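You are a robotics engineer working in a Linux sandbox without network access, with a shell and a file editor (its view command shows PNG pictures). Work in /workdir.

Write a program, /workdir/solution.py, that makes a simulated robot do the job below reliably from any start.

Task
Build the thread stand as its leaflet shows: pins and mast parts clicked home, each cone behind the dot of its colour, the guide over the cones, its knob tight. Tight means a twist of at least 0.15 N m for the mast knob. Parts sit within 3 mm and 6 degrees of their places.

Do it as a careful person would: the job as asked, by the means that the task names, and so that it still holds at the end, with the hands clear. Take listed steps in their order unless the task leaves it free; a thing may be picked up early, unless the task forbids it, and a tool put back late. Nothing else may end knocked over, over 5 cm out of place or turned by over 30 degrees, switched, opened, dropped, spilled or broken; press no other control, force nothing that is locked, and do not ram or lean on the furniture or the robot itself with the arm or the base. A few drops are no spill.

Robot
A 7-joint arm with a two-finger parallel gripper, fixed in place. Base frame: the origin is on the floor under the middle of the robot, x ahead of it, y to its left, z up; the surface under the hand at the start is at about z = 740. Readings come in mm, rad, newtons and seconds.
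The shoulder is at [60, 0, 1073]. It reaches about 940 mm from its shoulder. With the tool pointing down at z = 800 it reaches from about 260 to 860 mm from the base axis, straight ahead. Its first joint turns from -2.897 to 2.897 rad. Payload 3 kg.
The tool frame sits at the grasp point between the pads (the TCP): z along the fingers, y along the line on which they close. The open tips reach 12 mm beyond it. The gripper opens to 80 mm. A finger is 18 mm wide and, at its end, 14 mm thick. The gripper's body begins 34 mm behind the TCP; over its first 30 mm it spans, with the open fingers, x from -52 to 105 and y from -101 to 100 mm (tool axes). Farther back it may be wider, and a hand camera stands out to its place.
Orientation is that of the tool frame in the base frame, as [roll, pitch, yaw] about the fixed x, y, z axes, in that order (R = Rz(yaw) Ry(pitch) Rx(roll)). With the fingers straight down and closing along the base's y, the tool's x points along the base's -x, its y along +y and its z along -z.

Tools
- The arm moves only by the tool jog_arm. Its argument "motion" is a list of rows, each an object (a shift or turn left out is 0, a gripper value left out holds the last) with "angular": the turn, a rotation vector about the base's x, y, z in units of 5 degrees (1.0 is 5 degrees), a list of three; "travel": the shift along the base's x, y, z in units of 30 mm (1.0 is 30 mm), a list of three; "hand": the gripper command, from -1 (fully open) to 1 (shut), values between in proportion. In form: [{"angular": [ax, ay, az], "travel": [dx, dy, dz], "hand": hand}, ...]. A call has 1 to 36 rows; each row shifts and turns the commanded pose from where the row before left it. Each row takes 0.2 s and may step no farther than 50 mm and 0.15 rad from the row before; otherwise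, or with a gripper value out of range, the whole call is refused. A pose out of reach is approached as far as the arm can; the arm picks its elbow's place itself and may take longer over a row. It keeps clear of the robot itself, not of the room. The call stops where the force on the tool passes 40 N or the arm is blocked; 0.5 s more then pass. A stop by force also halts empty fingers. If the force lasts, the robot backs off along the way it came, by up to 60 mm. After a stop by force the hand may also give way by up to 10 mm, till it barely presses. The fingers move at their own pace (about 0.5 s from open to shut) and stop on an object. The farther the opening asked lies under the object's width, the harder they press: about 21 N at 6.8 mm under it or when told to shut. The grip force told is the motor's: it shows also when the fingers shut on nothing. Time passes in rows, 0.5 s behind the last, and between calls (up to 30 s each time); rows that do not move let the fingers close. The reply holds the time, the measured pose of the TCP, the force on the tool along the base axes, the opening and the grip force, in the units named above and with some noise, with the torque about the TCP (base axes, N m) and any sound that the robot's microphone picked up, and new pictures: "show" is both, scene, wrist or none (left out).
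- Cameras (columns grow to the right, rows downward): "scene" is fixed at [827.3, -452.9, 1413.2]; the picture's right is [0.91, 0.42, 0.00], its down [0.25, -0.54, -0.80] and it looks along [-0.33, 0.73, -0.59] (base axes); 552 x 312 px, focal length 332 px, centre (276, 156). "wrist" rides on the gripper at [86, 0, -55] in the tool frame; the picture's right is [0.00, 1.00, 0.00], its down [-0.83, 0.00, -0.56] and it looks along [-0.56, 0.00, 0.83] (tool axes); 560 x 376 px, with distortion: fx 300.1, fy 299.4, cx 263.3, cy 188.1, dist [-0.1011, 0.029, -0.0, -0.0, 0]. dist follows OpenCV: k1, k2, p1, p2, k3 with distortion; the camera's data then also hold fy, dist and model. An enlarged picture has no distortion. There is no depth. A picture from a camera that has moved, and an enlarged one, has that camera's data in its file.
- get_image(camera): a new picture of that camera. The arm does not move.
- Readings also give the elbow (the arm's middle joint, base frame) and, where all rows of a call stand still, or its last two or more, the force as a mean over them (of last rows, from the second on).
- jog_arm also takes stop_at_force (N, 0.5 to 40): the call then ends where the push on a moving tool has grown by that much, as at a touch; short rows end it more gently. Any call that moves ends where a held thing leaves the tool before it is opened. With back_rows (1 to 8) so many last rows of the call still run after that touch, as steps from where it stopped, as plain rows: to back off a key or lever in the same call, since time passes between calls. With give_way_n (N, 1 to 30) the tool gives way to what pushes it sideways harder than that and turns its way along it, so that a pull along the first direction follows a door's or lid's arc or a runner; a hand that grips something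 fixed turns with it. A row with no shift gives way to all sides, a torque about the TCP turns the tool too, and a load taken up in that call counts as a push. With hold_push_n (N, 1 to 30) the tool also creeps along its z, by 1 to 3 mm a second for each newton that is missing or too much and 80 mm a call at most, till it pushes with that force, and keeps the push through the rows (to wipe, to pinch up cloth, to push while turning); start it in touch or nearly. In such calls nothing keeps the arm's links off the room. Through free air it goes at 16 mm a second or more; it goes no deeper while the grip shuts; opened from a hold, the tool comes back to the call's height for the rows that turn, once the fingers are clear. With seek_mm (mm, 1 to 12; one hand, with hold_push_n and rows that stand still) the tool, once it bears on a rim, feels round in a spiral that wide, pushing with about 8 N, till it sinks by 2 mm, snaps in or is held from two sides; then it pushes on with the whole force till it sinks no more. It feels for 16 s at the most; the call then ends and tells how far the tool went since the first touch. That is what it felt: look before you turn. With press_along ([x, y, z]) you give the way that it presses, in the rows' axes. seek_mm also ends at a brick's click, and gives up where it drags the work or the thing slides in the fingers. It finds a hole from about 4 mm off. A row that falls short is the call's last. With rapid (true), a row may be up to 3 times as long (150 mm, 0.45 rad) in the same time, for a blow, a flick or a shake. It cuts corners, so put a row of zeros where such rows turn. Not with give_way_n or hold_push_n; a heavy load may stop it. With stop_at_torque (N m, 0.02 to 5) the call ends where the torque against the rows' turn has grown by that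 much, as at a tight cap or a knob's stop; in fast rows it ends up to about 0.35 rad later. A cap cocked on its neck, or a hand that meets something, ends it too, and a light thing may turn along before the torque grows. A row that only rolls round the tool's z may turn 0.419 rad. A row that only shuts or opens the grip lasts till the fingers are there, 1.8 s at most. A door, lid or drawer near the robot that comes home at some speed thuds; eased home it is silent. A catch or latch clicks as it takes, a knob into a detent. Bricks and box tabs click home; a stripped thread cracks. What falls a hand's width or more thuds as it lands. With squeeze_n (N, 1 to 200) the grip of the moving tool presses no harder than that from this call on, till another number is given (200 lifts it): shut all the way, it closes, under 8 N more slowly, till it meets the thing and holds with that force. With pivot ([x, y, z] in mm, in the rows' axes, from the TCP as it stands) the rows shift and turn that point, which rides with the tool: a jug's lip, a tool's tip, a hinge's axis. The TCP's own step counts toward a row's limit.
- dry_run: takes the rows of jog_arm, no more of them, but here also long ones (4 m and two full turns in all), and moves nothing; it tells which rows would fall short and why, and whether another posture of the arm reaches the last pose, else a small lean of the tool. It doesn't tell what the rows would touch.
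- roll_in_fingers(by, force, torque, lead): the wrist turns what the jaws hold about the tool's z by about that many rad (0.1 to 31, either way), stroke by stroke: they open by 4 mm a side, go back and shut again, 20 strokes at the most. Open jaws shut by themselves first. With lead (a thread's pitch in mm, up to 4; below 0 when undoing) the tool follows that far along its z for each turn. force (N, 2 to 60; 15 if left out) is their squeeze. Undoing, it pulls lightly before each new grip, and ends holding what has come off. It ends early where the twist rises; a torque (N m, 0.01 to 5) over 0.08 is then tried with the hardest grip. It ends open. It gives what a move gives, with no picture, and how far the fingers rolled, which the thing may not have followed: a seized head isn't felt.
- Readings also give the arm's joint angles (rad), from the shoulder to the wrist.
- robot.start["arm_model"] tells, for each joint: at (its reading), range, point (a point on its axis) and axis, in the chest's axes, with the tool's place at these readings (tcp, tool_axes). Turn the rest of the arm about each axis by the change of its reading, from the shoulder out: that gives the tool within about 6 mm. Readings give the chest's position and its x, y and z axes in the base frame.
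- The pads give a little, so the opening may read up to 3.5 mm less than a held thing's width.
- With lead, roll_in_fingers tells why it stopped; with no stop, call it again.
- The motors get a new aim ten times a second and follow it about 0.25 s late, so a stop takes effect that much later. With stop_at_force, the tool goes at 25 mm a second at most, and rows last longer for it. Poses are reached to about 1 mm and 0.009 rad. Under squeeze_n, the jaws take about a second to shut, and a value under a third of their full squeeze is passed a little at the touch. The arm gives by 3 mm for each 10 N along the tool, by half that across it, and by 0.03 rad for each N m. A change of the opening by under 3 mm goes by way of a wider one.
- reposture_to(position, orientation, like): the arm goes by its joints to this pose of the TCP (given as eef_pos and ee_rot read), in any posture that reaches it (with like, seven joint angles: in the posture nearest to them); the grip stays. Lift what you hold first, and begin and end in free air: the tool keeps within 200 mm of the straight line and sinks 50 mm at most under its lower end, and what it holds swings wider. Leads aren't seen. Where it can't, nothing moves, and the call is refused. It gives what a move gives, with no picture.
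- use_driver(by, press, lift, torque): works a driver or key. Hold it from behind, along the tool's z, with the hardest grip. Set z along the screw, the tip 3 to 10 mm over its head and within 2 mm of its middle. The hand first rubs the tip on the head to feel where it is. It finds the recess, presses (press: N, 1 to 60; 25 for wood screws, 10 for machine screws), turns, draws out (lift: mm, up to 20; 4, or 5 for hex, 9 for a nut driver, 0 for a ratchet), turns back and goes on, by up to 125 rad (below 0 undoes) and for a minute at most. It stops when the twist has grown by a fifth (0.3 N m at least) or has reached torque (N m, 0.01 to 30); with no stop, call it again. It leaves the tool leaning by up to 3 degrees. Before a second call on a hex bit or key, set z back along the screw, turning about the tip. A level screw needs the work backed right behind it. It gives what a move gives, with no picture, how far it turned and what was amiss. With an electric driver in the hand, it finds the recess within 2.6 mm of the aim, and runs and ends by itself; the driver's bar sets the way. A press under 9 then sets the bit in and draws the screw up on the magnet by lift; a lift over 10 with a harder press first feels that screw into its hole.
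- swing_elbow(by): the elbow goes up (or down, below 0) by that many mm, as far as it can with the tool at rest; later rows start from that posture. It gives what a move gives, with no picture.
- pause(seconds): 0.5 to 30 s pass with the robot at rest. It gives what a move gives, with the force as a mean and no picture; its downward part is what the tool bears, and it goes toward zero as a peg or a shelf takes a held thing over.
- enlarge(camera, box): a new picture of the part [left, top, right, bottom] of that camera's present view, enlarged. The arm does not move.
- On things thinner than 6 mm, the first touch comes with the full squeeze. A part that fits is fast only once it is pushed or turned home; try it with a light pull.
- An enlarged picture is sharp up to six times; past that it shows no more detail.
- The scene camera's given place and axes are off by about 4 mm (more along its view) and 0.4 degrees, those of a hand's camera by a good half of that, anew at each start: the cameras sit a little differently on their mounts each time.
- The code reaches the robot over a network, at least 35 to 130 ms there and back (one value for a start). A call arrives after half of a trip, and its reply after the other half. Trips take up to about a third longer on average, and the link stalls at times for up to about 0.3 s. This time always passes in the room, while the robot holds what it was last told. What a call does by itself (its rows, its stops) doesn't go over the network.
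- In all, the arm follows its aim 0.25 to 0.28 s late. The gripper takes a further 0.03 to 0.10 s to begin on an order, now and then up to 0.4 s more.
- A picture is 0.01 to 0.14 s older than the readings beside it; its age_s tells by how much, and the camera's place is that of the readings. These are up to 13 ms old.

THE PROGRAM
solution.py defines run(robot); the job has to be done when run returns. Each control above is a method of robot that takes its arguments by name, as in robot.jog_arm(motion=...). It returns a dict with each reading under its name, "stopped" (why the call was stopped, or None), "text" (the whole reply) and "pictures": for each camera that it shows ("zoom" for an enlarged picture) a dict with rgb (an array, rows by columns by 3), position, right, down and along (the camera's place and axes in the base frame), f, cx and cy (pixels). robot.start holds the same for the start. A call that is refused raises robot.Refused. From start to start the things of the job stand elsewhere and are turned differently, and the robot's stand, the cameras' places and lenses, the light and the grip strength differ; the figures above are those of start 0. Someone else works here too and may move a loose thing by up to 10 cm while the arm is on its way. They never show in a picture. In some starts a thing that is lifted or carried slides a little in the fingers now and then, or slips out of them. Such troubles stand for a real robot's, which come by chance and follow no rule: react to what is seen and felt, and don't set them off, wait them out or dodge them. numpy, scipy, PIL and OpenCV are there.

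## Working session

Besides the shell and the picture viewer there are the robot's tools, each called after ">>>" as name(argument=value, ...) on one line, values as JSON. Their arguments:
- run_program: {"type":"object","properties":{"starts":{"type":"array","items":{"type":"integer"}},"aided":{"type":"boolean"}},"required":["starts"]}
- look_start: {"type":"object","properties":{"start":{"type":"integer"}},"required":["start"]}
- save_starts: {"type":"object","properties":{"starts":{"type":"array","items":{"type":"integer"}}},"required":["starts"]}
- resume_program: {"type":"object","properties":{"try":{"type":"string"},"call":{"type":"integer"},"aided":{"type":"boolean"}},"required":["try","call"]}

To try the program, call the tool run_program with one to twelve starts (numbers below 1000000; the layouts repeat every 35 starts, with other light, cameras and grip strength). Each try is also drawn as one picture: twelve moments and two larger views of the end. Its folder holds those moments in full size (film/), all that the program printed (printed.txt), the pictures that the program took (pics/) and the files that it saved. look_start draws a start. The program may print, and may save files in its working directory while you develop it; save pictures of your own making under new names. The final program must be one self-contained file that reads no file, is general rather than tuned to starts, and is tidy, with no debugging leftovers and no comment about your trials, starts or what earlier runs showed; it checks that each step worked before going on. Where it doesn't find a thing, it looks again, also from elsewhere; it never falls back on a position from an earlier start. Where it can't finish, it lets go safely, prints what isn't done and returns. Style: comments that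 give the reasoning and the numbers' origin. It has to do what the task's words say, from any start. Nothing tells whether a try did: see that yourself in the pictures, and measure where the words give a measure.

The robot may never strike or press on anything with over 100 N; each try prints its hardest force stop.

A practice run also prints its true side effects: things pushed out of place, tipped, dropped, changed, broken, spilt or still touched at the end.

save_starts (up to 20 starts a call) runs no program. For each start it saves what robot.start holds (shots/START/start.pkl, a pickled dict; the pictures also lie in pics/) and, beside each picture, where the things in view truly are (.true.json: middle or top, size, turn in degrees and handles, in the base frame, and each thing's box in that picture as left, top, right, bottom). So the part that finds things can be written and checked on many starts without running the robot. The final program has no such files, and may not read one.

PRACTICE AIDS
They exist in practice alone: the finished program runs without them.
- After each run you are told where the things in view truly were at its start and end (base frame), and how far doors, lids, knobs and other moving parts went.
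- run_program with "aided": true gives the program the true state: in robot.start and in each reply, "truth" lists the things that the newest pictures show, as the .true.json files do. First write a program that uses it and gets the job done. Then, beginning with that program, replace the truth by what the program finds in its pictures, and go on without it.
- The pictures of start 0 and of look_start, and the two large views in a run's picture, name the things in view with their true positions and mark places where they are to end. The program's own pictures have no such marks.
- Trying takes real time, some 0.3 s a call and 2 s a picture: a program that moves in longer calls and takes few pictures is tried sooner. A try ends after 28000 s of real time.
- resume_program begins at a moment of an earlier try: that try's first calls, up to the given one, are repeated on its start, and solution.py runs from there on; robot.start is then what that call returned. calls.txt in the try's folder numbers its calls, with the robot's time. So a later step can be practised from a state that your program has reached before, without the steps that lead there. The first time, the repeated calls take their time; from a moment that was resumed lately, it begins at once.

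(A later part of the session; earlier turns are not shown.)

>>> run_program(starts=[0,2,4,5,7,9,10,11,15,16,17,53])

```text
start 0: the program ran to its end; ended at 26 s after 23 calls; force stops 0; side effects: none; picture: runs/010_start0/film.png
truly, at the start (base frame, mm): cone holder middle [754.0, 13.0, 757.0], turned 28.0 degrees; yellow thread cone middle [307.0, 530.0, 786.0], turned -45.0 degrees; spool cap middle [420.0, 671.0, 746.0], turned 133.0 degrees; cone holder middle [870.0, 333.0, 757.0], turned -165.0 degrees; green thread cone middle [303.0, 654.0, 786.0], turned -45.0 degrees; cone holder middle [854.0, 157.0, 762.0], turned 155.0 degrees; red thread cone middle [367.0, 590.0, 786.0], turned -45.0 degrees; spool cap middle [186.0, 521.0, 755.0], turned 130.0 degrees; cone holder middle [798.0, 97.0, 762.0], turned -91.0 degrees; blue thread cone middle [260.0, 582.0, 786.0], turned 168.0 degrees; thread guide middle [369.0, 244.0, 756.0], turned 143.0 degrees; spool pin middle [684.0, 292.0, 810.0], turned -45.0 degrees; spool pin middle [719.0, 257.0, 810.0], turned -45.0 degrees; spool pin middle [754.0, 221.0, 810.0], turned -45.0 degrees; spool pin middle [790.0, 186.0, 810.0], turned -45.0 degrees; black mast middle [666.0, 218.0, 819.0], turned -45.0 degrees
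truly, at the end (base frame, mm): cone holder middle [754.0, 13.0, 757.0], turned 28.0 degrees; yellow thread cone middle [307.0, 530.0, 786.0], turned -45.0 degrees; spool cap middle [420.0, 671.0, 746.0], turned 133.0 degrees; cone holder middle [870.0, 333.0, 757.0], turned -165.0 degrees; green thread cone middle [303.0, 654.0, 786.0], turned -45.0 degrees; spool cap middle [141.0, 668.0, 746.0], turned -169.0 degrees; cone holder middle [854.0, 157.0, 762.0], turned 155.0 degrees; red thread cone middle [367.0, 590.0, 786.0], turned -45.0 degrees; spool cap middle [186.0, 521.0, 755.0], turned 130.0 degrees; cone holder middle [798.0, 97.0, 762.0], turned -91.0 degrees; blue thread cone middle [260.0, 582.0, 786.0], turned 168.0 degrees; spool cap middle [91.0, 545.0, 755.0], turned -173.0 degrees; thread guide middle [369.0, 244.0, 756.0], turned 143.0 degrees; spool pin middle [684.0, 292.0, 810.0], turned -45.0 degrees; spool pin middle [719.0, 257.0, 810.0], turned -45.0 degrees; spool pin middle [754.0, 221.0, 810.0], turned -45.0 degrees
43.71027531429295 0 (array([486.3, 381.1, 771.9]), np.float64(-44.90741301955331))
mount [ 0.08  1.19  0.33 -0.08 -0.27  0.08 -0.19] [488.3  380.14 772.41] -44.96985614286565 0.05481195256676731
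{'stopped': None, 'text': 'would fall short: row 1, 2 (row 1: the arm is stretched; short by 257.0 mm and 0.0 rad; another posture of the arm reaches the last pose)', 'would fall short': 'row 1, 2 (row 1: the arm is stretched; short by 257.0 mm and 0.0 rad; another posture of the arm reaches the last pose)', 'pictures': {}}

start 2: the program ran to its end; ended at 10 s after 6 calls; force stops 0; side effects: none; picture: runs/010_start2/film.png
truly, at the start (base frame, mm): cone holder middle [586.0, 91.0, 766.0], turned -70.0 degrees; yellow thread cone middle [307.0, 601.0, 786.0], turned -45.0 degrees; spool cap middle [247.0, 765.0, 755.0], turned 22.0 degrees; cone holder middle [571.0, 257.0, 766.0], turned -71.0 degrees; green thread cone middle [303.0, 725.0, 786.0], turned -45.0 degrees; cone holder middle [726.0, 103.0, 763.0], turned 136.0 degrees; red thread cone middle [377.0, 670.0, 786.0], turned -66.0 degrees; spool cap middle [313.0, 334.0, 750.0], turned -78.0 degrees; cone holder middle [825.0, 189.0, 762.0], turned -19.0 degrees; blue thread cone middle [243.0, 665.0, 786.0], turned -45.0 degrees; spool cap middle [366.0, 768.0, 746.0], turned -158.0 degrees; thread guide middle [397.0, 359.0, 756.0], turned -45.0 degrees; spool pin middle [684.0, 363.0, 810.0], turned -45.0 degrees; spool pin middle [719.0, 328.0, 810.0], turned -45.0 degrees; spool pin middle [754.0, 292.0, 810.0], turned -45.0 degrees; spool pin middle [790.0, 257.0, 810.0], turned -45.0 degrees
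truly, at the end (base frame, mm): cone holder middle [586.0, 91.0, 766.0], turned -70.0 degrees; yellow thread cone middle [307.0, 601.0, 786.0], turned -45.0 degrees; spool cap middle [247.0, 765.0, 755.0], turned 22.0 degrees; cone holder middle [571.0, 257.0, 766.0], turned -71.0 degrees; green thread cone middle [303.0, 725.0, 786.0], turned -45.0 degrees; spool cap middle [96.0, 632.0, 753.0], turned 114.0 degrees; cone holder middle [726.0, 103.0, 763.0], turned 136.0 degrees; red thread cone middle [377.0, 670.0, 786.0], turned -66.0 degrees; spool cap middle [313.0, 334.0, 750.0], turned -78.0 degrees; cone holder middle [825.0, 189.0, 762.0], turned -19.0 degrees; blue thread cone middle [243.0, 665.0, 786.0], turned -45.0 degrees; spool cap middle [366.0, 768.0, 746.0], turned -158.0 degrees; thread guide middle [397.0, 359.0, 756.0], turned -45.0 degrees; spool pin middle [684.0, 363.0, 810.0], turned -45.0 degrees; spool pin middle [719.0, 328.0, 810.0], turned -45.0 degrees; spool pin middle [754.0, 292.0, 810.0], turned -45.0 degrees
53.003631451419764 0 None
53.003631451419764 -40 None
53.003631451419764 40 None

start 4: the program ran to its end; ended at 11 s after 6 calls; force stops 0; side effects: none; picture: runs/010_start4/film.png
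truly, at the start (base frame, mm): cone holder middle [897.0, -9.0, 757.0], turned -132.0 degrees; yellow thread cone middle [307.0, 389.0, 786.0], turned -45.0 degrees; spool cap middle [374.0, 551.0, 746.0], turned 145.0 degrees; cone holder middle [884.0, 201.0, 757.0], turned 129.0 degrees; green thread cone middle [303.0, 513.0, 786.0], turned -45.0 degrees; spool cap middle [500.0, 394.0, 751.0], turned 169.0 degrees; cone holder middle [596.0, -160.0, 763.0], turned 36.0 degrees; red thread cone middle [384.0, 439.0, 786.0], turned 156.0 degrees; spool cap middle [197.0, 361.0, 755.0], turned -62.0 degrees; cone holder middle [754.0, -30.0, 766.0], turned -41.0 degrees; blue thread cone middle [243.0, 453.0, 786.0], turned -45.0 degrees; thread guide middle [397.0, 147.0, 756.0], turned -45.0 degrees; spool pin middle [684.0, 151.0, 810.0], turned -45.0 degrees; spool pin middle [719.0, 115.0, 810.0], turned -45.0 degrees; spool pin middle [754.0, 80.0, 810.0], turned -45.0 degrees; spool pin middle [790.0, 45.0, 810.0], turned -45.0 degrees
truly, at the end (base frame, mm): cone holder middle [897.0, -9.0, 757.0], turned -132.0 degrees; yellow thread cone middle [307.0, 389.0, 786.0], turned -45.0 degrees; spool cap middle [374.0, 551.0, 746.0], turned 145.0 degrees; cone holder middle [884.0, 201.0, 757.0], turned 129.0 degrees; green thread cone middle [303.0, 513.0, 786.0], turned -45.0 degrees; spool cap middle [500.0, 394.0, 751.0], turned 169.0 degrees; cone holder middle [596.0, -160.0, 763.0], turned 36.0 degrees; red thread cone middle [384.0, 439.0, 786.0], turned 156.0 degrees; spool cap middle [197.0, 361.0, 755.0], turned -62.0 degrees; cone holder middle [754.0, -30.0, 766.0], turned -41.0 degrees; blue thread cone middle [243.0, 453.0, 786.0],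 turned -45.0 degrees; spool cap middle [85.0, 357.0, 751.0], turned -9.0 degrees; thread guide middle [397.0, 147.0, 756.0], turned -45.0 degrees; spool pin middle [684.0, 151.0, 810.0], turned -45.0 degrees; spool pin middle [719.0, 115.0, 810.0], turned -45.0 degrees; spool pin middle [754.0, 80.0, 810.0], turned -45.0 degrees
33.208392324710196 0 None
33.208392324710196 -40 None
33.208392324710196 40 None

start 5: the program ran to its end; ended at 10 s after 6 calls; force stops 0; side effects: none; picture: runs/010_start5/film.png
truly, at the start (base frame, mm): cone holder middle [803.0, -130.0, 757.0], turned 110.0 degrees; yellow thread cone middle [307.0, 389.0, 786.0], turned -45.0 degrees; cone holder middle [628.0, 27.0, 766.0], turned -157.0 degrees; green thread cone middle [317.0, 499.0, 786.0], turned 16.0 degrees; spool cap middle [477.0, 448.0, 746.0], turned -42.0 degrees; cone holder middle [697.0, -60.0, 766.0], turned 22.0 degrees; red thread cone middle [367.0, 449.0, 786.0], turned -45.0 degrees; spool cap middle [166.0, 435.0, 755.0], turned -70.0 degrees; cone holder middle [496.0, 21.0, 766.0], turned -7.0 degrees; blue thread cone middle [243.0, 453.0, 786.0], turned -45.0 degrees; spool cap middle [358.0, 71.0, 746.0], turned -77.0 degrees; thread guide middle [397.0, 147.0, 756.0], turned -45.0 degrees; spool pin middle [684.0, 151.0, 810.0], turned -45.0 degrees; spool pin middle [719.0, 115.0, 810.0], turned -45.0 degrees; spool pin middle [754.0, 80.0, 810.0], turned -45.0 degrees; spool pin middle [790.0, 45.0, 810.0], turned -45.0 degrees
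truly, at the end (base frame, mm): cone holder middle [803.0, -130.0, 757.0], turned 110.0 degrees; yellow thread cone middle [307.0, 389.0, 786.0], turned -45.0 degrees; spool cap middle [227.0, 532.0, 755.0], turned -109.0 degrees; cone holder middle [628.0, 27.0, 766.0], turned -157.0 degrees; green thread cone middle [317.0, 499.0, 786.0], turned 16.0 degrees; spool cap middle [477.0, 448.0, 746.0], turned -42.0 degrees; cone holder middle [697.0, -60.0, 766.0], turned 22.0 degrees; red thread cone middle [367.0, 449.0, 786.0], turned -45.0 degrees; spool cap middle [166.0, 435.0, 755.0], turned -70.0 degrees; cone holder middle [496.0, 21.0, 766.0], turned -7.0 degrees; blue thread cone middle [243.0, 453.0, 786.0], turned -45.0 degrees; spool cap middle [358.0, 71.0, 746.0], turned -77.0 degrees; thread guide middle [397.0, 147.0, 756.0], turned -45.0 degrees; spool pin middle [684.0, 151.0, 810.0], turned -45.0 degrees; spool pin middle [719.0, 115.0, 810.0], turned -45.0 degrees; spool pin middle [754.0, 80.0, 810.0], turned -45.0 degrees
30.802847771002938 0 None
30.802847771002938 -40 None
30.802847771002938 40 None

start 7: the program ran to its end; ended at 11 s after 6 calls; force stops 0; side effects: none; picture: runs/010_start7/film.png
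truly, at the start (base frame, mm): cone holder middle [728.0, 89.0, 766.0], turned -165.0 degrees; yellow thread cone middle [307.0, 530.0, 786.0], turned -45.0 degrees; spool cap middle [38.0, 546.0, 746.0], turned 175.0 degrees; cone holder middle [592.0, -5.0, 765.0], turned -173.0 degrees; green thread cone middle [303.0, 654.0, 786.0], turned -45.0 degrees; spool cap middle [489.0, 541.0, 752.0], turned 102.0 degrees; cone holder middle [530.0, 77.0, 766.0], turned -91.0 degrees; red thread cone middle [367.0, 591.0, 786.0], turned -45.0 degrees; spool cap middle [141.0, 540.0, 755.0], turned -116.0 degrees; cone holder middle [695.0, 350.0, 762.0], turned -47.0 degrees; blue thread cone middle [230.0, 582.0, 786.0], turned -85.0 degrees; spool cap middle [218.0, 749.0, 746.0], turned -118.0 degrees; thread guide middle [397.0, 288.0, 756.0], turned -45.0 degrees; spool pin middle [684.0, 292.0, 810.0], turned -45.0 degrees; spool pin middle [719.0, 257.0, 810.0], turned -45.0 degrees; spool pin middle [754.0, 221.0, 810.0], turned -45.0 degrees
truly, at the end (base frame, mm): cone holder middle [728.0, 89.0, 766.0], turned -165.0 degrees; yellow thread cone middle [307.0, 530.0, 786.0], turned -45.0 degrees; spool cap middle [38.0, 546.0, 746.0], turned 175.0 degrees; cone holder middle [592.0, -5.0, 765.0], turned -173.0 degrees; green thread cone middle [303.0, 654.0, 786.0], turned -45.0 degrees; spool cap middle [489.0, 541.0, 752.0], turned 102.0 degrees; cone holder middle [530.0, 77.0, 766.0], turned -91.0 degrees; red thread cone middle [367.0, 591.0, 786.0], turned -45.0 degrees; spool cap middle [141.0, 540.0, 755.0], turned -116.0 degrees; cone holder middle [695.0, 350.0, 762.0], turned -47.0 degrees; blue thread cone middle [230.0, 582.0, 786.0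], turned -85.0 degrees; spool cap middle [218.0, 749.0, 746.0], turned -118.0 degrees; thread guide middle [397.0, 288.0, 756.0], turned -45.0 degrees; spool pin middle [684.0, 292.0, 810.0], turned -45.0 degrees; spool pin middle [719.0, 257.0, 810.0], turned -45.0 degrees; spool pin middle [754.0, 221.0, 810.0], turned -45.0 degrees
48.32098353504325 0 None
48.32098353504325 -40 None
48.32098353504325 40 None

start 9: the program ran to its end; ended at 10 s after 6 calls; force stops 0; side effects: none; picture: runs/010_start9/film.png
truly, at the start (base frame, mm): cone holder middle [444.0, 52.0, 766.0], turned -44.0 degrees; yellow thread cone middle [283.0, 431.0, 786.0], turned -42.0 degrees; spool cap middle [158.0, 251.0, 746.0], turned -175.0 degrees; cone holder middle [727.0, 217.0, 757.0], turned -18.0 degrees; green thread cone middle [278.0, 557.0, 786.0], turned -7.0 degrees; spool cap middle [185.0, 578.0, 753.0], turned -80.0 degrees; cone holder middle [598.0, -27.0, 766.0], turned -104.0 degrees; red thread cone middle [332.0, 484.0, 786.0], turned -45.0 degrees; spool cap middle [243.0, 632.0, 753.0], turned 99.0 degrees; cone holder middle [621.0, -120.0, 766.0], turned 31.0 degrees; blue thread cone middle [216.0, 500.0, 786.0], turned -9.0 degrees; spool cap middle [106.0, 485.0, 755.0], turned -82.0 degrees; thread guide middle [362.0, 182.0, 756.0], turned -45.0 degrees; spool pin middle [648.0, 186.0, 810.0], turned -45.0 degrees; spool pin middle [684.0, 151.0, 810.0], turned -45.0 degrees; spool pin middle [719.0, 115.0, 810.0], turned -45.0 degrees
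truly, at the end (base frame, mm): cone holder middle [444.0, 52.0, 766.0], turned -44.0 degrees; yellow thread cone middle [283.0, 431.0, 786.0], turned -42.0 degrees; spool cap middle [158.0, 251.0, 746.0], turned -175.0 degrees; cone holder middle [727.0, 217.0, 757.0], turned -18.0 degrees; green thread cone middle [278.0, 557.0, 786.0], turned -7.0 degrees; spool cap middle [185.0, 578.0, 753.0], turned -80.0 degrees; cone holder middle [598.0, -27.0, 766.0], turned -104.0 degrees; red thread cone middle [332.0, 484.0, 786.0], turned -45.0 degrees; spool cap middle [243.0, 632.0, 753.0], turned 99.0 degrees; cone holder middle [621.0, -120.0, 766.0], turned 31.0 degrees; blue thread cone middle [216.0, 500.0, 786.0], turned -9.0 degrees; spool cap middle [106.0, 485.0, 755.0], turned -82.0 degrees; thread guide middle [362.0, 182.0, 756.0], turned -45.0 degrees; spool pin middle [648.0, 186.0, 810.0], turned -45.0 degrees; spool pin middle [684.0, 151.0, 810.0], turned -45.0 degrees; spool pin middle [719.0, 115.0, 810.0], turned -45.0 degrees
44.348726578416915 0 None
44.348726578416915 -40 None
44.348726578416915 40 None

start 10: the program ran to its end; ended at 28 s after 23 calls; force stops 0; side effects: none; picture: runs/010_start10/film.png
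truly, at the start (base frame, mm): cone holder middle [636.0, 279.0, 766.0], turned -45.0 degrees; yellow thread cone middle [330.0, 630.0, 786.0], turned 58.0 degrees; spool cap middle [134.0, 660.0, 755.0], turned 172.0 degrees; cone holder middle [801.0, 202.0, 766.0], turned -48.0 degrees; green thread cone middle [339.0, 760.0, 786.0], turned -45.0 degrees; cone holder middle [578.0, 142.0, 763.0], turned 6.0 degrees; red thread cone middle [409.0, 686.0, 786.0], turned 69.0 degrees; spool cap middle [220.0, 620.0, 755.0], turned -115.0 degrees; cone holder middle [641.0, 76.0, 763.0], turned 91.0 degrees; blue thread cone middle [279.0, 700.0, 786.0], turned -45.0 degrees; spool cap middle [302.0, 416.0, 751.0], turned -144.0 degrees; thread guide middle [461.0, 350.0, 756.0], turned -29.0 degrees; spool pin middle [719.0, 398.0, 810.0], turned -45.0 degrees; spool pin middle [754.0, 363.0, 810.0], turned -45.0 degrees; spool pin middle [790.0, 327.0, 810.0], turned -45.0 degrees; spool pin middle [825.0, 292.0, 810.0], turned -45.0 degrees
truly, at the end (base frame, mm): cone holder middle [636.0, 279.0, 766.0], turned -45.0 degrees; yellow thread cone middle [330.0, 630.0, 786.0], turned 58.0 degrees; spool cap middle [134.0, 660.0, 755.0], turned 172.0 degrees; cone holder middle [801.0, 202.0, 766.0], turned -48.0 degrees; green thread cone middle [339.0, 760.0, 786.0], turned -45.0 degrees; cone holder middle [578.0, 142.0, 763.0], turned 6.0 degrees; red thread cone middle [409.0, 686.0, 786.0], turned 69.0 degrees; spool cap middle [220.0, 620.0, 755.0], turned -115.0 degrees; cone holder middle [641.0, 76.0, 763.0], turned 91.0 degrees; blue thread cone middle [279.0, 700.0, 786.0], turned -45.0 degrees; spool cap middle [302.0, 416.0, 751.0], turned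 -144.0 degrees; thread guide middle [461.0, 350.0, 756.0], turned -29.0 degrees; spool pin middle [719.0, 398.0, 810.0], turned -45.0 degrees; spool pin middle [754.0, 363.0, 810.0], turned -45.0 degrees; spool pin middle [790.0, 327.0, 810.0], turned -45.0 degrees; spool pin middle [825.0, 292.0, 810.0], turned -45.0 degrees
53.15288198963045 0 (array([523.4, 487.2, 775.7]), np.float64(-44.90835074589386))
mount [-0.07 -2.27  3.45 -0.22 -0.11 -0.4   0.08] [524.62 486.16 772.45] -44.47198000676911 0.06489048369186158
{'stopped': None, 'text': 'would fall short: row 1, 2 (row 1: the arm is stretched; short by 264.0 mm and 0.0 rad; another posture of the arm reaches the last pose)', 'would fall short': 'row 1, 2 (row 1: the arm is stretched; short by 264.0 mm and 0.0 rad; another posture of the arm reaches the last pose)', 'pictures': {}}

start 11: the program ran to its end; ended at 22 s after 23 calls; force stops 0; side effects: none; picture: runs/010_start11/film.png
truly, at the start (base frame, mm): cone holder middle [669.0, -537.0, 757.0], turned -77.0 degrees; yellow thread cone middle [642.0, 158.0, 786.0], turned -90.0 degrees; spool cap middle [458.0, 220.0, 750.0], turned -13.0 degrees; cone holder middle [816.0, -345.0, 757.0], turned 164.0 degrees; green thread cone middle [727.0, 248.0, 786.0], turned -90.0 degrees; spool cap middle [456.0, 4.0, 746.0], turned -12.0 degrees; cone holder middle [523.0, -243.0, 766.0], turned -152.0 degrees; red thread cone middle [727.0, 158.0, 786.0], turned -90.0 degrees; spool cap middle [852.0, 356.0, 746.0], turned 158.0 degrees; cone holder middle [559.0, -492.0, 763.0], turned 157.0 degrees; blue thread cone middle [656.0, 267.0, 786.0], turned 158.0 degrees; spool cap middle [515.0, 270.0, 755.0], turned -134.0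 degrees; thread guide middle [534.0, -77.0, 756.0], turned -90.0 degrees; spool pin middle [740.0, -277.0, 810.0], turned -90.0 degrees; spool pin middle [740.0, -327.0, 810.0], turned -90.0 degrees; spool pin middle [740.0, -377.0, 810.0], turned -90.0 degrees
truly, at the end (base frame, mm): cone holder middle [669.0, -537.0, 757.0], turned -77.0 degrees; yellow thread cone middle [642.0, 158.0, 786.0], turned -90.0 degrees; spool cap middle [458.0, 220.0, 750.0], turned -13.0 degrees; cone holder middle [816.0, -345.0, 757.0], turned 164.0 degrees; green thread cone middle [727.0, 248.0, 786.0], turned -90.0 degrees; spool cap middle [456.0, 4.0, 746.0], turned -12.0 degrees; cone holder middle [523.0, -243.0, 766.0], turned -152.0 degrees; red thread cone middle [727.0, 158.0, 786.0], turned -90.0 degrees; spool cap middle [852.0, 356.0, 746.0], turned 158.0 degrees; cone holder middle [559.0, -492.0, 763.0], turned 157.0 degrees; blue thread cone middle [656.0, 267.0, 786.0], turned 158.0 degrees; spool cap middle [515.0, 270.0, 755.0], turned -134.0 degrees; thread guide middle [534.0, -77.0, 756.0], turned -90.0 degrees; spool pin middle [740.0, -277.0, 810.0], turned -90.0 degrees; spool pin middle [740.0, -327.0, 810.0], turned -90.0 degrees; spool pin middle [740.0, -377.0, 810.0], turned -90.0 degrees
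-0.15917982769888714 0 (array([665.2, -75.3, 778.8]), np.float64(-89.72769974050601))
mount [ 0.24 -1.91  0.72 -0.17 -0.44  0.1   1.15] [664.55 -77.68 773.82] -90.07247093930947 0.34526897246150057
{'stopped': None, 'text': 'would fall short: row 1, 2 (row 1: the arm is stretched; short by 238.0 mm and 0.0 rad; another posture of the arm reaches the last pose)', 'would fall short': 'row 1, 2 (row 1: the arm is stretched; short by 238.0 mm and 0.0 rad; another posture of the arm reaches the last pose)', 'pictures': {}}

start 15: the program ran to its end; ended at 12 s after 6 calls; force stops 0; side effects: none; picture: runs/010_start15/film.png
truly, at the start (base frame, mm): cone holder middle [736.0, 91.0, 766.0], turned 22.0 degrees; yellow thread cone middle [413.0, 495.0, 786.0], turned -45.0 degrees; spool cap middle [271.0, 592.0, 753.0], turned 12.0 degrees; cone holder middle [743.0, -78.0, 764.0], turned 4.0 degrees; green thread cone middle [409.0, 619.0, 786.0], turned -45.0 degrees; spool cap middle [291.0, 410.0, 755.0], turned 172.0 degrees; cone holder middle [688.0, 4.0, 766.0], turned -139.0 degrees; red thread cone middle [462.0, 541.0, 786.0], turned 143.0 degrees; spool cap middle [387.0, 270.0, 752.0], turned -158.0 degrees; cone holder middle [851.0, 53.0, 766.0], turned 67.0 degrees; blue thread cone middle [352.0, 533.0, 786.0], turned 123.0 degrees; spool cap middle [184.0, 504.0, 754.0], turned 46.0 degrees; thread guide middle [503.0, 253.0, 756.0], turned -45.0 degrees; spool pin middle [790.0, 257.0, 810.0], turned -45.0 degrees; spool pin middle [825.0, 221.0, 810.0], turned -45.0 degrees; spool pin middle [861.0, 186.0, 810.0], turned -45.0 degrees
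truly, at the end (base frame, mm): yellow thread cone middle [413.0, 495.0, 786.0], turned -45.0 degrees; spool cap middle [271.0, 592.0, 753.0], turned 12.0 degrees; green thread cone middle [409.0, 619.0, 786.0], turned -45.0 degrees; spool cap middle [291.0, 410.0, 755.0], turned 172.0 degrees; red thread cone middle [462.0, 541.0, 786.0], turned 143.0 degrees; spool cap middle [387.0, 270.0, 752.0], turned -158.0 degrees; blue thread cone middle [352.0, 533.0, 786.0], turned 123.0 degrees; spool cap middle [184.0, 504.0, 754.0], turned 46.0 degrees; thread guide middle [503.0, 253.0, 756.0], turned -45.0 degrees; spool pin middle [790.0, 257.0, 810.0], turned -45.0 degrees; spool pin middle [825.0, 221.0, 810.0], turned -45.0 degrees; spool pin middle [861.0, 186.0, 810.0], turned -45.0 degrees; spool pin middle [896.0, 151.0, 810.0], turned -45.0 degrees; mast knob middle [406.0, 375.0, 757.0], turned -45.0 degrees
28.132899332354484 0 None
28.132899332354484 -40 None
28.132899332354484 40 None

start 16: the program ran to its end; ended at 11 s after 6 calls; force stops 0; side effects: none; picture: runs/010_start16/film.png
truly, at the start (base frame, mm): cone holder middle [464.0, -618.0, 766.0], turned 78.0 degrees; yellow thread cone middle [492.0, 8.0, 786.0], turned -90.0 degrees; spool cap middle [498.0, 249.0, 746.0], turned -122.0 degrees; cone holder middle [741.0, -497.0, 757.0], turned 121.0 degrees; green thread cone middle [577.0, 98.0, 786.0], turned -90.0 degrees; spool cap middle [635.0, -249.0, 751.0], turned -169.0 degrees; cone holder middle [328.0, -429.0, 766.0], turned -65.0 degrees; red thread cone middle [585.0, -9.0, 786.0], turned -64.0 degrees; spool cap middle [308.0, -201.0, 751.0], turned -6.0 degrees; cone holder middle [544.0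, -699.0, 757.0], turned 20.0 degrees; blue thread cone middle [504.0, 115.0, 786.0], turned -162.0 degrees; spool cap middle [315.0, -261.0, 752.0], turned 162.0 degrees; thread guide middle [384.0, -227.0, 756.0], turned -90.0 degrees; spool pin middle [590.0, -427.0, 810.0], turned -90.0 degrees; spool pin middle [590.0, -477.0, 810.0], turned -90.0 degrees; spool pin middle [590.0, -527.0, 810.0], turned -90.0 degrees
truly, at the end (base frame, mm): cone holder middle [464.0, -618.0, 766.0], turned 78.0 degrees; yellow thread cone middle [492.0, 8.0, 786.0], turned -90.0 degrees; spool cap middle [498.0, 249.0, 746.0], turned -122.0 degrees; cone holder middle [741.0, -497.0, 757.0], turned 121.0 degrees; green thread cone middle [577.0, 98.0, 786.0], turned -90.0 degrees; spool cap middle [635.0, -249.0, 751.0], turned -169.0 degrees; cone holder middle [328.0, -429.0, 766.0], turned -65.0 degrees; red thread cone middle [585.0, -9.0, 786.0], turned -64.0 degrees; spool cap middle [308.0, -201.0, 751.0], turned -6.0 degrees; cone holder middle [544.0, -699.0, 757.0], turned 20.0 degrees; blue thread cone middle [504.0, 115.0, 786.0], turned -162.0 degrees; spool cap middle [315.0, -261.0, 752.0], turned 162.0 degrees; thread guide middle [384.0, -227.0, 756.0], turned -90.0 degrees; spool pin middle [590.0, -427.0, 810.0], turned -90.0 degrees; spool pin middle [590.0, -477.0, 810.0], turned -90.0 degrees; spool pin middle [590.0, -527.0, 810.0], turned -90.0 degrees
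-18.08693462117165 0 None
-18.08693462117165 -40 None
-18.08693462117165 40 None

start 17: the program ran to its end; ended at 10 s after 6 calls; force stops 0; side effects: none; picture: runs/010_start17/film.png
truly, at the start (base frame, mm): cone holder middle [701.0, -7.0, 766.0], turned 94.0 degrees; yellow thread cone middle [377.0, 530.0, 786.0], turned -45.0 degrees; spool cap middle [189.0, 583.0, 753.0], turned 70.0 degrees; cone holder middle [677.0, 195.0, 766.0], turned 107.0 degrees; green thread cone middle [381.0, 670.0, 786.0], turned -96.0 degrees; spool cap middle [625.0, 475.0, 753.0], turned 23.0 degrees; cone holder middle [735.0, 93.0, 766.0], turned -35.0 degrees; red thread cone middle [438.0, 591.0, 786.0], turned -45.0 degrees; spool cap middle [369.0, 382.0, 755.0], turned -119.0 degrees; cone holder middle [948.0, 89.0, 757.0], turned 2.0 degrees; blue thread cone middle [298.0, 623.0, 786.0], turned 78.0 degrees; spool cap middle [149.0, 530.0, 755.0], turned -71.0 degrees; thread guide middle [461.0, 244.0, 756.0], turned 167.0 degrees; spool pin middle [754.0, 292.0, 810.0], turned -45.0 degrees; spool pin middle [790.0, 257.0, 810.0], turned -45.0 degrees; spool pin middle [825.0, 221.0, 810.0], turned -45.0 degrees
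truly, at the end (base frame, mm): cone holder middle [701.0, -7.0, 766.0], turned 94.0 degrees; yellow thread cone middle [377.0, 530.0, 786.0], turned -45.0 degrees; spool cap middle [189.0, 583.0, 753.0], turned 70.0 degrees; cone holder middle [677.0, 195.0, 766.0], turned 107.0 degrees; green thread cone middle [381.0, 670.0, 786.0], turned -96.0 degrees; spool cap middle [625.0, 475.0, 753.0], turned 23.0 degrees; cone holder middle [735.0, 93.0, 766.0], turned -35.0 degrees; red thread cone middle [438.0, 591.0, 786.0], turned -45.0 degrees; spool cap middle [369.0, 382.0, 755.0], turned -119.0 degrees; cone holder middle [948.0, 89.0, 757.0], turned 2.0 degrees; blue thread cone middle [298.0, 623.0, 786.0], turned 78.0 degrees; spool cap middle [149.0, 530.0, 755.0], turned -71.0 degrees; thread guide middle [461.0, 244.0, 756.0], turned 167.0 degrees; spool pin middle [754.0, 292.0, 810.0], turned -45.0 degrees; spool pin middle [790.0, 257.0, 810.0], turned -45.0 degrees; spool pin middle [825.0, 221.0, 810.0], turned -45.0 degrees
36.78636663271624 0 None
36.78636663271624 -40 None
36.78636663271624 40 None

start 53: the program ran to its end; ended at 24 s after 23 calls; force stops 0; side effects: none; picture: runs/010_start53/film.png
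truly, at the start (base frame, mm): cone holder middle [391.0, -394.0, 766.0], turned 140.0 degrees; yellow thread cone middle [542.0, 108.0, 786.0], turned -90.0 degrees; spool cap middle [465.0, 269.0, 755.0], turned 177.0 degrees; cone holder middle [606.0, -535.0, 764.0], turned -154.0 degrees; green thread cone middle [627.0, 198.0, 786.0], turned -90.0 degrees; spool cap middle [475.0, 169.0, 755.0], turned 73.0 degrees; cone holder middle [422.0, -519.0, 766.0], turned -40.0 degrees; red thread cone middle [623.0, 99.0, 786.0], turned 56.0 degrees; spool cap middle [363.0, -53.0, 751.0], turned 51.0 degrees; cone holder middle [726.0, -491.0, 757.0], turned 36.0 degrees; blue thread cone middle [542.0, 198.0, 786.0], turned -90.0 degrees; spool cap middle [349.0, 202.0, 746.0], turned -6.0 degrees; thread guide middle [435.0, -127.0, 756.0], turned -90.0 degrees; spool pin middle [640.0, -327.0, 810.0], turned -90.0 degrees; spool pin middle [640.0, -377.0, 810.0], turned -90.0 degrees; spool pin middle [640.0, -427.0, 810.0], turned -90.0 degrees
truly, at the end (base frame, mm): cone holder middle [391.0, -394.0, 766.0], turned 140.0 degrees; yellow thread cone middle [542.0, 108.0, 786.0], turned -90.0 degrees; spool cap middle [465.0, 269.0, 755.0], turned 177.0 degrees; cone holder middle [606.0, -535.0, 764.0], turned -154.0 degrees; green thread cone middle [627.0, 198.0, 786.0], turned -90.0 degrees; spool cap middle [475.0, 169.0, 755.0], turned 73.0 degrees; cone holder middle [422.0, -519.0, 766.0], turned -40.0 degrees; red thread cone middle [623.0, 99.0, 786.0], turned 56.0 degrees; spool cap middle [363.0, -53.0, 751.0], turned 51.0 degrees; cone holder middle [726.0, -491.0, 757.0], turned 36.0 degrees; blue thread cone middle [542.0, 198.0, 786.0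], turned -90.0 degrees; spool cap middle [349.0, 202.0, 746.0], turned -6.0 degrees; thread guide middle [435.0, -127.0, 756.0], turned -90.0 degrees; spool pin middle [640.0, -327.0, 810.0], turned -90.0 degrees; spool pin middle [640.0, -377.0, 810.0], turned -90.0 degrees; spool pin middle [640.0, -427.0, 810.0], turned -90.0 degrees
-10.251572239919284 0 (array([ 565.8, -127.2,  773.4]), np.float64(-89.80870639523083))
mount [-0.33 -1.82 -2.94 -0.23  0.05  0.12  0.45] [ 565.21 -126.63  772.89] -89.87754662686753 0.18719522429063065
{'stopped': None, 'text': 'would fall short: row 1, 2 (row 1: the arm is stretched; short by 251.0 mm and 0.0 rad; another posture of the arm reaches the last pose)', 'would fall short': 'row 1, 2 (row 1: the arm is stretched; short by 251.0 mm and 0.0 rad; another posture of the arm reaches the last pose)', 'pictures': {}}
```

```bash
cd /workdir; for d in $(ls -d runs/*|tail -12); do echo $d $(tail -1 $d/calls.txt); head -2 $d/printed.txt | cut -c1-200; done; tail -5 $d/printed.txt | cut -c1-900
```

```text
runs/010_start0 23 25.6 s dry_run
43.71027531429295 0 (array([486.3, 381.1, 771.9]), np.float64(-44.90741301955331))
mount [ 0.08  1.19  0.33 -0.08 -0.27  0.08 -0.19] [488.3  380.14 772.41] -44.96985614286565 0.05481195256676731
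runs/010_start10 23 27.8 s dry_run
53.15288198963045 0 (array([523.4, 487.2, 775.7]), np.float64(-44.90835074589386))
mount [-0.07 -2.27  3.45 -0.22 -0.11 -0.4   0.08] [524.62 486.16 772.45] -44.47198000676911 0.06489048369186158
runs/010_start11 23 22.1 s dry_run
-0.15917982769888714 0 (array([665.2, -75.3, 778.8]), np.float64(-89.72769974050601))
mount [ 0.24 -1.91  0.72 -0.17 -0.44  0.1   1.15] [664.55 -77.68 773.82] -90.07247093930947 0.34526897246150057
runs/010_start15 6 11.7 s get_image
28.132899332354484 0 None
28.132899332354484 -40 None
runs/010_start16 6 10.6 s get_image
-18.08693462117165 0 None
-18.08693462117165 -40 None
runs/010_start17 6 9.7 s get_image
36.78636663271624 0 None
36.78636663271624 -40 None
runs/010_start2 6 9.4 s get_image
53.003631451419764 0 None
53.003631451419764 -40 None
runs/010_start4 6 10.5 s get_image
33.208392324710196 0 None
33.208392324710196 -40 None
runs/010_start5 6 9.9 s get_image
30.802847771002938 0 None
30.802847771002938 -40 None
runs/010_start53 23 24.3 s dry_run
-10.251572239919284 0 (array([ 565.8, -127.2,  773.4]), np.float64(-89.80870639523083))
mount [-0.33 -1.82 -2.94 -0.23  0.05  0.12  0.45] [ 565.21 -126.63  772.89] -89.87754662686753 0.18719522429063065
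runs/010_start7 6 10.7 s get_image
48.32098353504325 0 None
48.32098353504325 -40 None
runs/010_start9 6 9.5 s get_image
44.348726578416915 0 None
44.348726578416915 -40 None
44.348726578416915 0 None
44.348726578416915 -40 None
44.348726578416915 40 None
```

```bash
cd /workdir; wc -l src/* dev/*; cat src/a_geom.py src/b_parts.py
```

```text
  154 src/a_geom.py
   25 src/b_parts.py
  185 src/c_view.py
  135 src/d_arm.py
   51 src/e_plate.py
    5 dev/build.py
   30 dev/cam0.py
   27 dev/collect.py
   58 dev/dims.py
   15 dev/dv.py
   75 dev/explib.py
   13 dev/mont.py
  773 total
import cv2
import numpy as np
from scipy.optimize import least_squares
from scipy.spatial.transform import Rotation

# Lengths are in mm, forces in N. A pose is a 4 x 4 matrix; a part's own frame
# has its origin in the middle of its foot and z up its axis.

X, Y, Z = np.eye(3)


def unit(v):
    return v / np.linalg.norm(v, axis=-1, keepdims=True)


def turn(axis, degrees):
    return Rotation.from_rotvec(unit(axis) * np.radians(degrees)).as_matrix()


def pose(place=(0, 0, 0), axes=np.eye(3)):
    T = np.eye(4)
    T[:3, :3], T[:3, 3] = axes, place
    return T


def carry(T, points):
    return np.asarray(points, float) @ T[:3, :3].T + T[:3, 3]


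def shifted(T, by):
    return pose(T[:3, 3] + by, T[:3, :3])


def swing(a, b):
    """The smallest rotation that takes direction a to direction b."""
    normal = np.cross(a, b)
    size = np.linalg.norm(normal)
    if size < 1e-9:
        return np.eye(3) if a @ b > 0 else turn(np.cross(a, X + 0.3 * Y + 0.1 * Z), 180)
    return Rotation.from_rotvec(normal / size * np.arctan2(size, a @ b)).as_matrix()


def angle(a, b):
    return np.degrees(np.arccos(np.clip(unit(a) @ unit(b), -1, 1)))


def bearing(v):
    return np.degrees(np.arctan2(v[1], v[0]))


def wrap(degrees, period=360):
    return (degrees + period / 2) % period - period / 2


def lattice(*ranges):
    return np.stack(np.meshgrid(*ranges, indexing="ij"), -1).reshape(-1, len(ranges))


def box_distance(points, low, high):
    """Signed distance from a box, below 0 inside."""
    q = np.maximum(np.asarray(low) - points, points - np.asarray(high))
    return np.linalg.norm(np.maximum(q, 0), axis=-1) + np.minimum(q.max(-1), 0)


class Shape:
    """A part as a solid of revolution and boxes, with the edges a camera sees on it.

    profile: (z, radius) pairs up the axis; boxes: (low, high) corners;
    rings: (x, y, z, radius) of round edges; squares: (x, y, z, side) of square ones.
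    """

    def __init__(self, profile=(), boxes=(), rings=(), squares=(), step=2.0):
        self.profile = np.array(profile, float).reshape(-1, 2)
        self.boxes = np.array(boxes, float).reshape(-1, 2, 3)
        self.step = step
        lines = [np.zeros((0, 6))]
        for x, y, z, radius in rings:
            a = np.linspace(0, 2 * np.pi, max(16, int(6.3 * radius / step)), endpoint=False)
            c, s = np.cos(a), np.sin(a)
            lines.append(np.c_[x + radius * c, y + radius * s, z + 0 * a, -s, c, 0 * a])
        for x, y, z, side in squares:
            for k in range(4):
                R = turn(Z, 90 * k)
                lines.append(self._line([x, y, z] + R @ [side / 2, -side / 2, 0], R @ Y * side))
        for low, high in self.boxes:
            for k, way in enumerate(np.diag(high - low)):
                for corner in lattice(*[(low[i],) if i == k else (low[i], high[i]) for i in range(3)]):
                    lines.append(self._line(corner, way))
        self.creases = np.vstack(lines)
        corners = [b for b in self.boxes.reshape(-1, 3)]
        corners += [[s * r, s * r, z] for z, r in self.profile for s in (-1, 1)]
        self.low, self.high = np.min(corners, 0), np.max(corners, 0)
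        self.middle = (self.low + self.high) / 2
        self.size = np.linalg.norm(self.high - self.low)
        self.height = self.high[2]

    def _line(self, start, way):
        count = max(2, int(np.linalg.norm(way) / self.step))
        along = (np.arange(count)[:, None] + 0.5) / count
        return np.c_[start + along * way, np.tile(unit(way), (count, 1))]

    def distance(self, points):
        """About the signed distance of points, given in the part's frame, from its skin."""
        best = np.full(points.shape[:-1], np.inf)
        if len(self.profile):
            z, radius = self.profile.T
            q = np.stack([np.hypot(points[..., 0], points[..., 1]) - np.interp(points[..., 2], z, radius),
                          np.maximum(z[0] - points[..., 2], points[..., 2] - z[-1])], -1)
            best = np.linalg.norm(np.maximum(q, 0), axis=-1) + np.minimum(q.max(-1), 0)
        for low, high in self.boxes:
            best = np.minimum(best, box_distance(points, low, high))
        return best

    def edges(self, eye):
        """Points and directions of the creases and outlines that show from the eye."""
        lines = [self.creases]
        for (z0, r0), (z1, r1) in zip(self.profile, self.profile[1:]):
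            # A ray grazes a cone where the skin's normal is square to it.
            slope = (r1 - r0) / (z1 - z0)
            cosine = (r0 + slope * (eye[2] - z0)) / max(np.hypot(eye[0], eye[1]), 1e-6)
            if abs(cosine) < 1 and z1 - z0 > 2:
                for side in (-1, 1):
                    out = turn(Z, bearing(eye) + side * np.degrees(np.arccos(cosine))) @ X
                    lines.append(self._line(out * r0 + Z * z0, out * (r1 - r0) + Z * (z1 - z0)))
        lines = np.vstack(lines)
        depths = np.geomspace(1, self.size, 28)[:, None, None]
        seen = (self.distance(lines[:, :3] + depths * unit(eye - lines[:, :3])) > -0.25).all(0)
        return lines[seen, :3], lines[seen, 3:]

    def skin(self, step=6.0):
        """Points spread over the part's surface."""
        points = [self.creases[::max(1, int(step / self.step)), :3]]
        if len(self.profile):
            for z in np.linspace(0, self.height, int(self.height / step) + 2):
                radius = np.interp(z, *self.profile.T)
                a = np.linspace(0, 2 * np.pi, max(4, int(6.3 * radius / step)), endpoint=False)
                points.append(np.c_[radius * np.cos(a), radius * np.sin(a), z + 0 * a])
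        return np.vstack(points)


def post(side, z0, z1):
    return (-side / 2, -side / 2, z0), (side / 2, side / 2, z1)


def finger_boxes(opening):
    """Both fingers in the tool frame: an 18 mm wide tip 14 mm thick, then a thicker root."""
    boxes = []
    for side in (-1, 1):
        for half, inner, outer, z0, z1 in ((9, 0, 14, -9, 12), (10, 4, 21, -21, -9), (11, 6, 28, -36, -21)):
            ys = sorted([side * (opening / 2 + inner), side * (opening / 2 + outer)])
            boxes.append(((-half, ys[0], z0), (half, ys[1], z1)))
    return boxes


# The kit, as measured with the hand camera. Heights count from the bench, which the task puts at 740.
BENCH = 740.0
BOARD_TOP = BENCH + 9          # the brown board that the kit is laid out on
PLATE_TOP = BOARD_TOP + 23.5
PIN_PLACES = (-99, -33, 33, 99)  # along the plate; its frame lies in its top, in the middle of the pin row
DOT_ROW, MAST_ROW = -38, 54      # in front of and behind the pin row

PLATE = Shape(boxes=[((-140, -50, -23.5), (140, 74, 0))], squares=[(0, MAST_ROW, 0, 10.9)], step=3,
              rings=[(x, y, z, r) for x in PIN_PLACES for y, z, r in ((0, 0, 4.75), (DOT_ROW, 0.3, 7))])
PIN = Shape([(0, 3.8), (0.8, 4.5), (117.5, 4.5), (123, 2.3)], rings=[(0, 0, 0.8, 4.5), (0, 0, 123, 2.3)])
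HOLDER = Shape([(0, 24.9), (3.7, 24.9), (3.71, 16.4), (34, 12.7)],
               rings=[(0, 0, 0, 24.9), (0, 0, 3.7, 24.9), (0, 0, 3.71, 16.4), (0, 0, 34, 12.7), (0, 0, 34, 4.9)])
CONE = Shape([(0, 23), (6, 22.4), (65, 16.2), (69, 11), (75, 11)],
             rings=[(0, 0, 0, 23), (0, 0, 6, 22.4), (0, 0, 69, 11), (0, 0, 75, 11), (0, 0, 75, 8.3)], step=2.5)
CAP = Shape([(0, 15.8), (12, 15.8)], rings=[(0, 0, z, r) for z in (0, 12) for r in (15.8, 5.2)])
MAST = Shape(boxes=[post(10, 0, 18), post(16.7, 18, 134)], squares=[(0, 0, 134, 10.9)], step=3)
EXTENSION = Shape([(106, 2.5), (113, 2.5), (114, 1.8)], boxes=[post(10, 0, 94), post(8, 94, 105)],
                  rings=[(0, 0, 114, 1.8)])
# The guide's frame lies under its square hole; the bar is MAST_ROW in front of it, over the pins.
GUIDE = Shape(boxes=[((-112, -62, 0), (112, -46, 14)), ((-11, -46, 0), (11, 11, 14))], step=3,
              rings=[(x, -MAST_ROW, z, 2.5) for x in PIN_PLACES for z in (0, 14)],
              squares=[(0, 0, z, 8.6) for z in (0, 14)])
KNOB = Shape([(0, 11.6), (15, 11.6), (18, 10)], rings=[(0, 0, 0, 11.6), (0, 0, 17, 10.8)], step=1.5)
```

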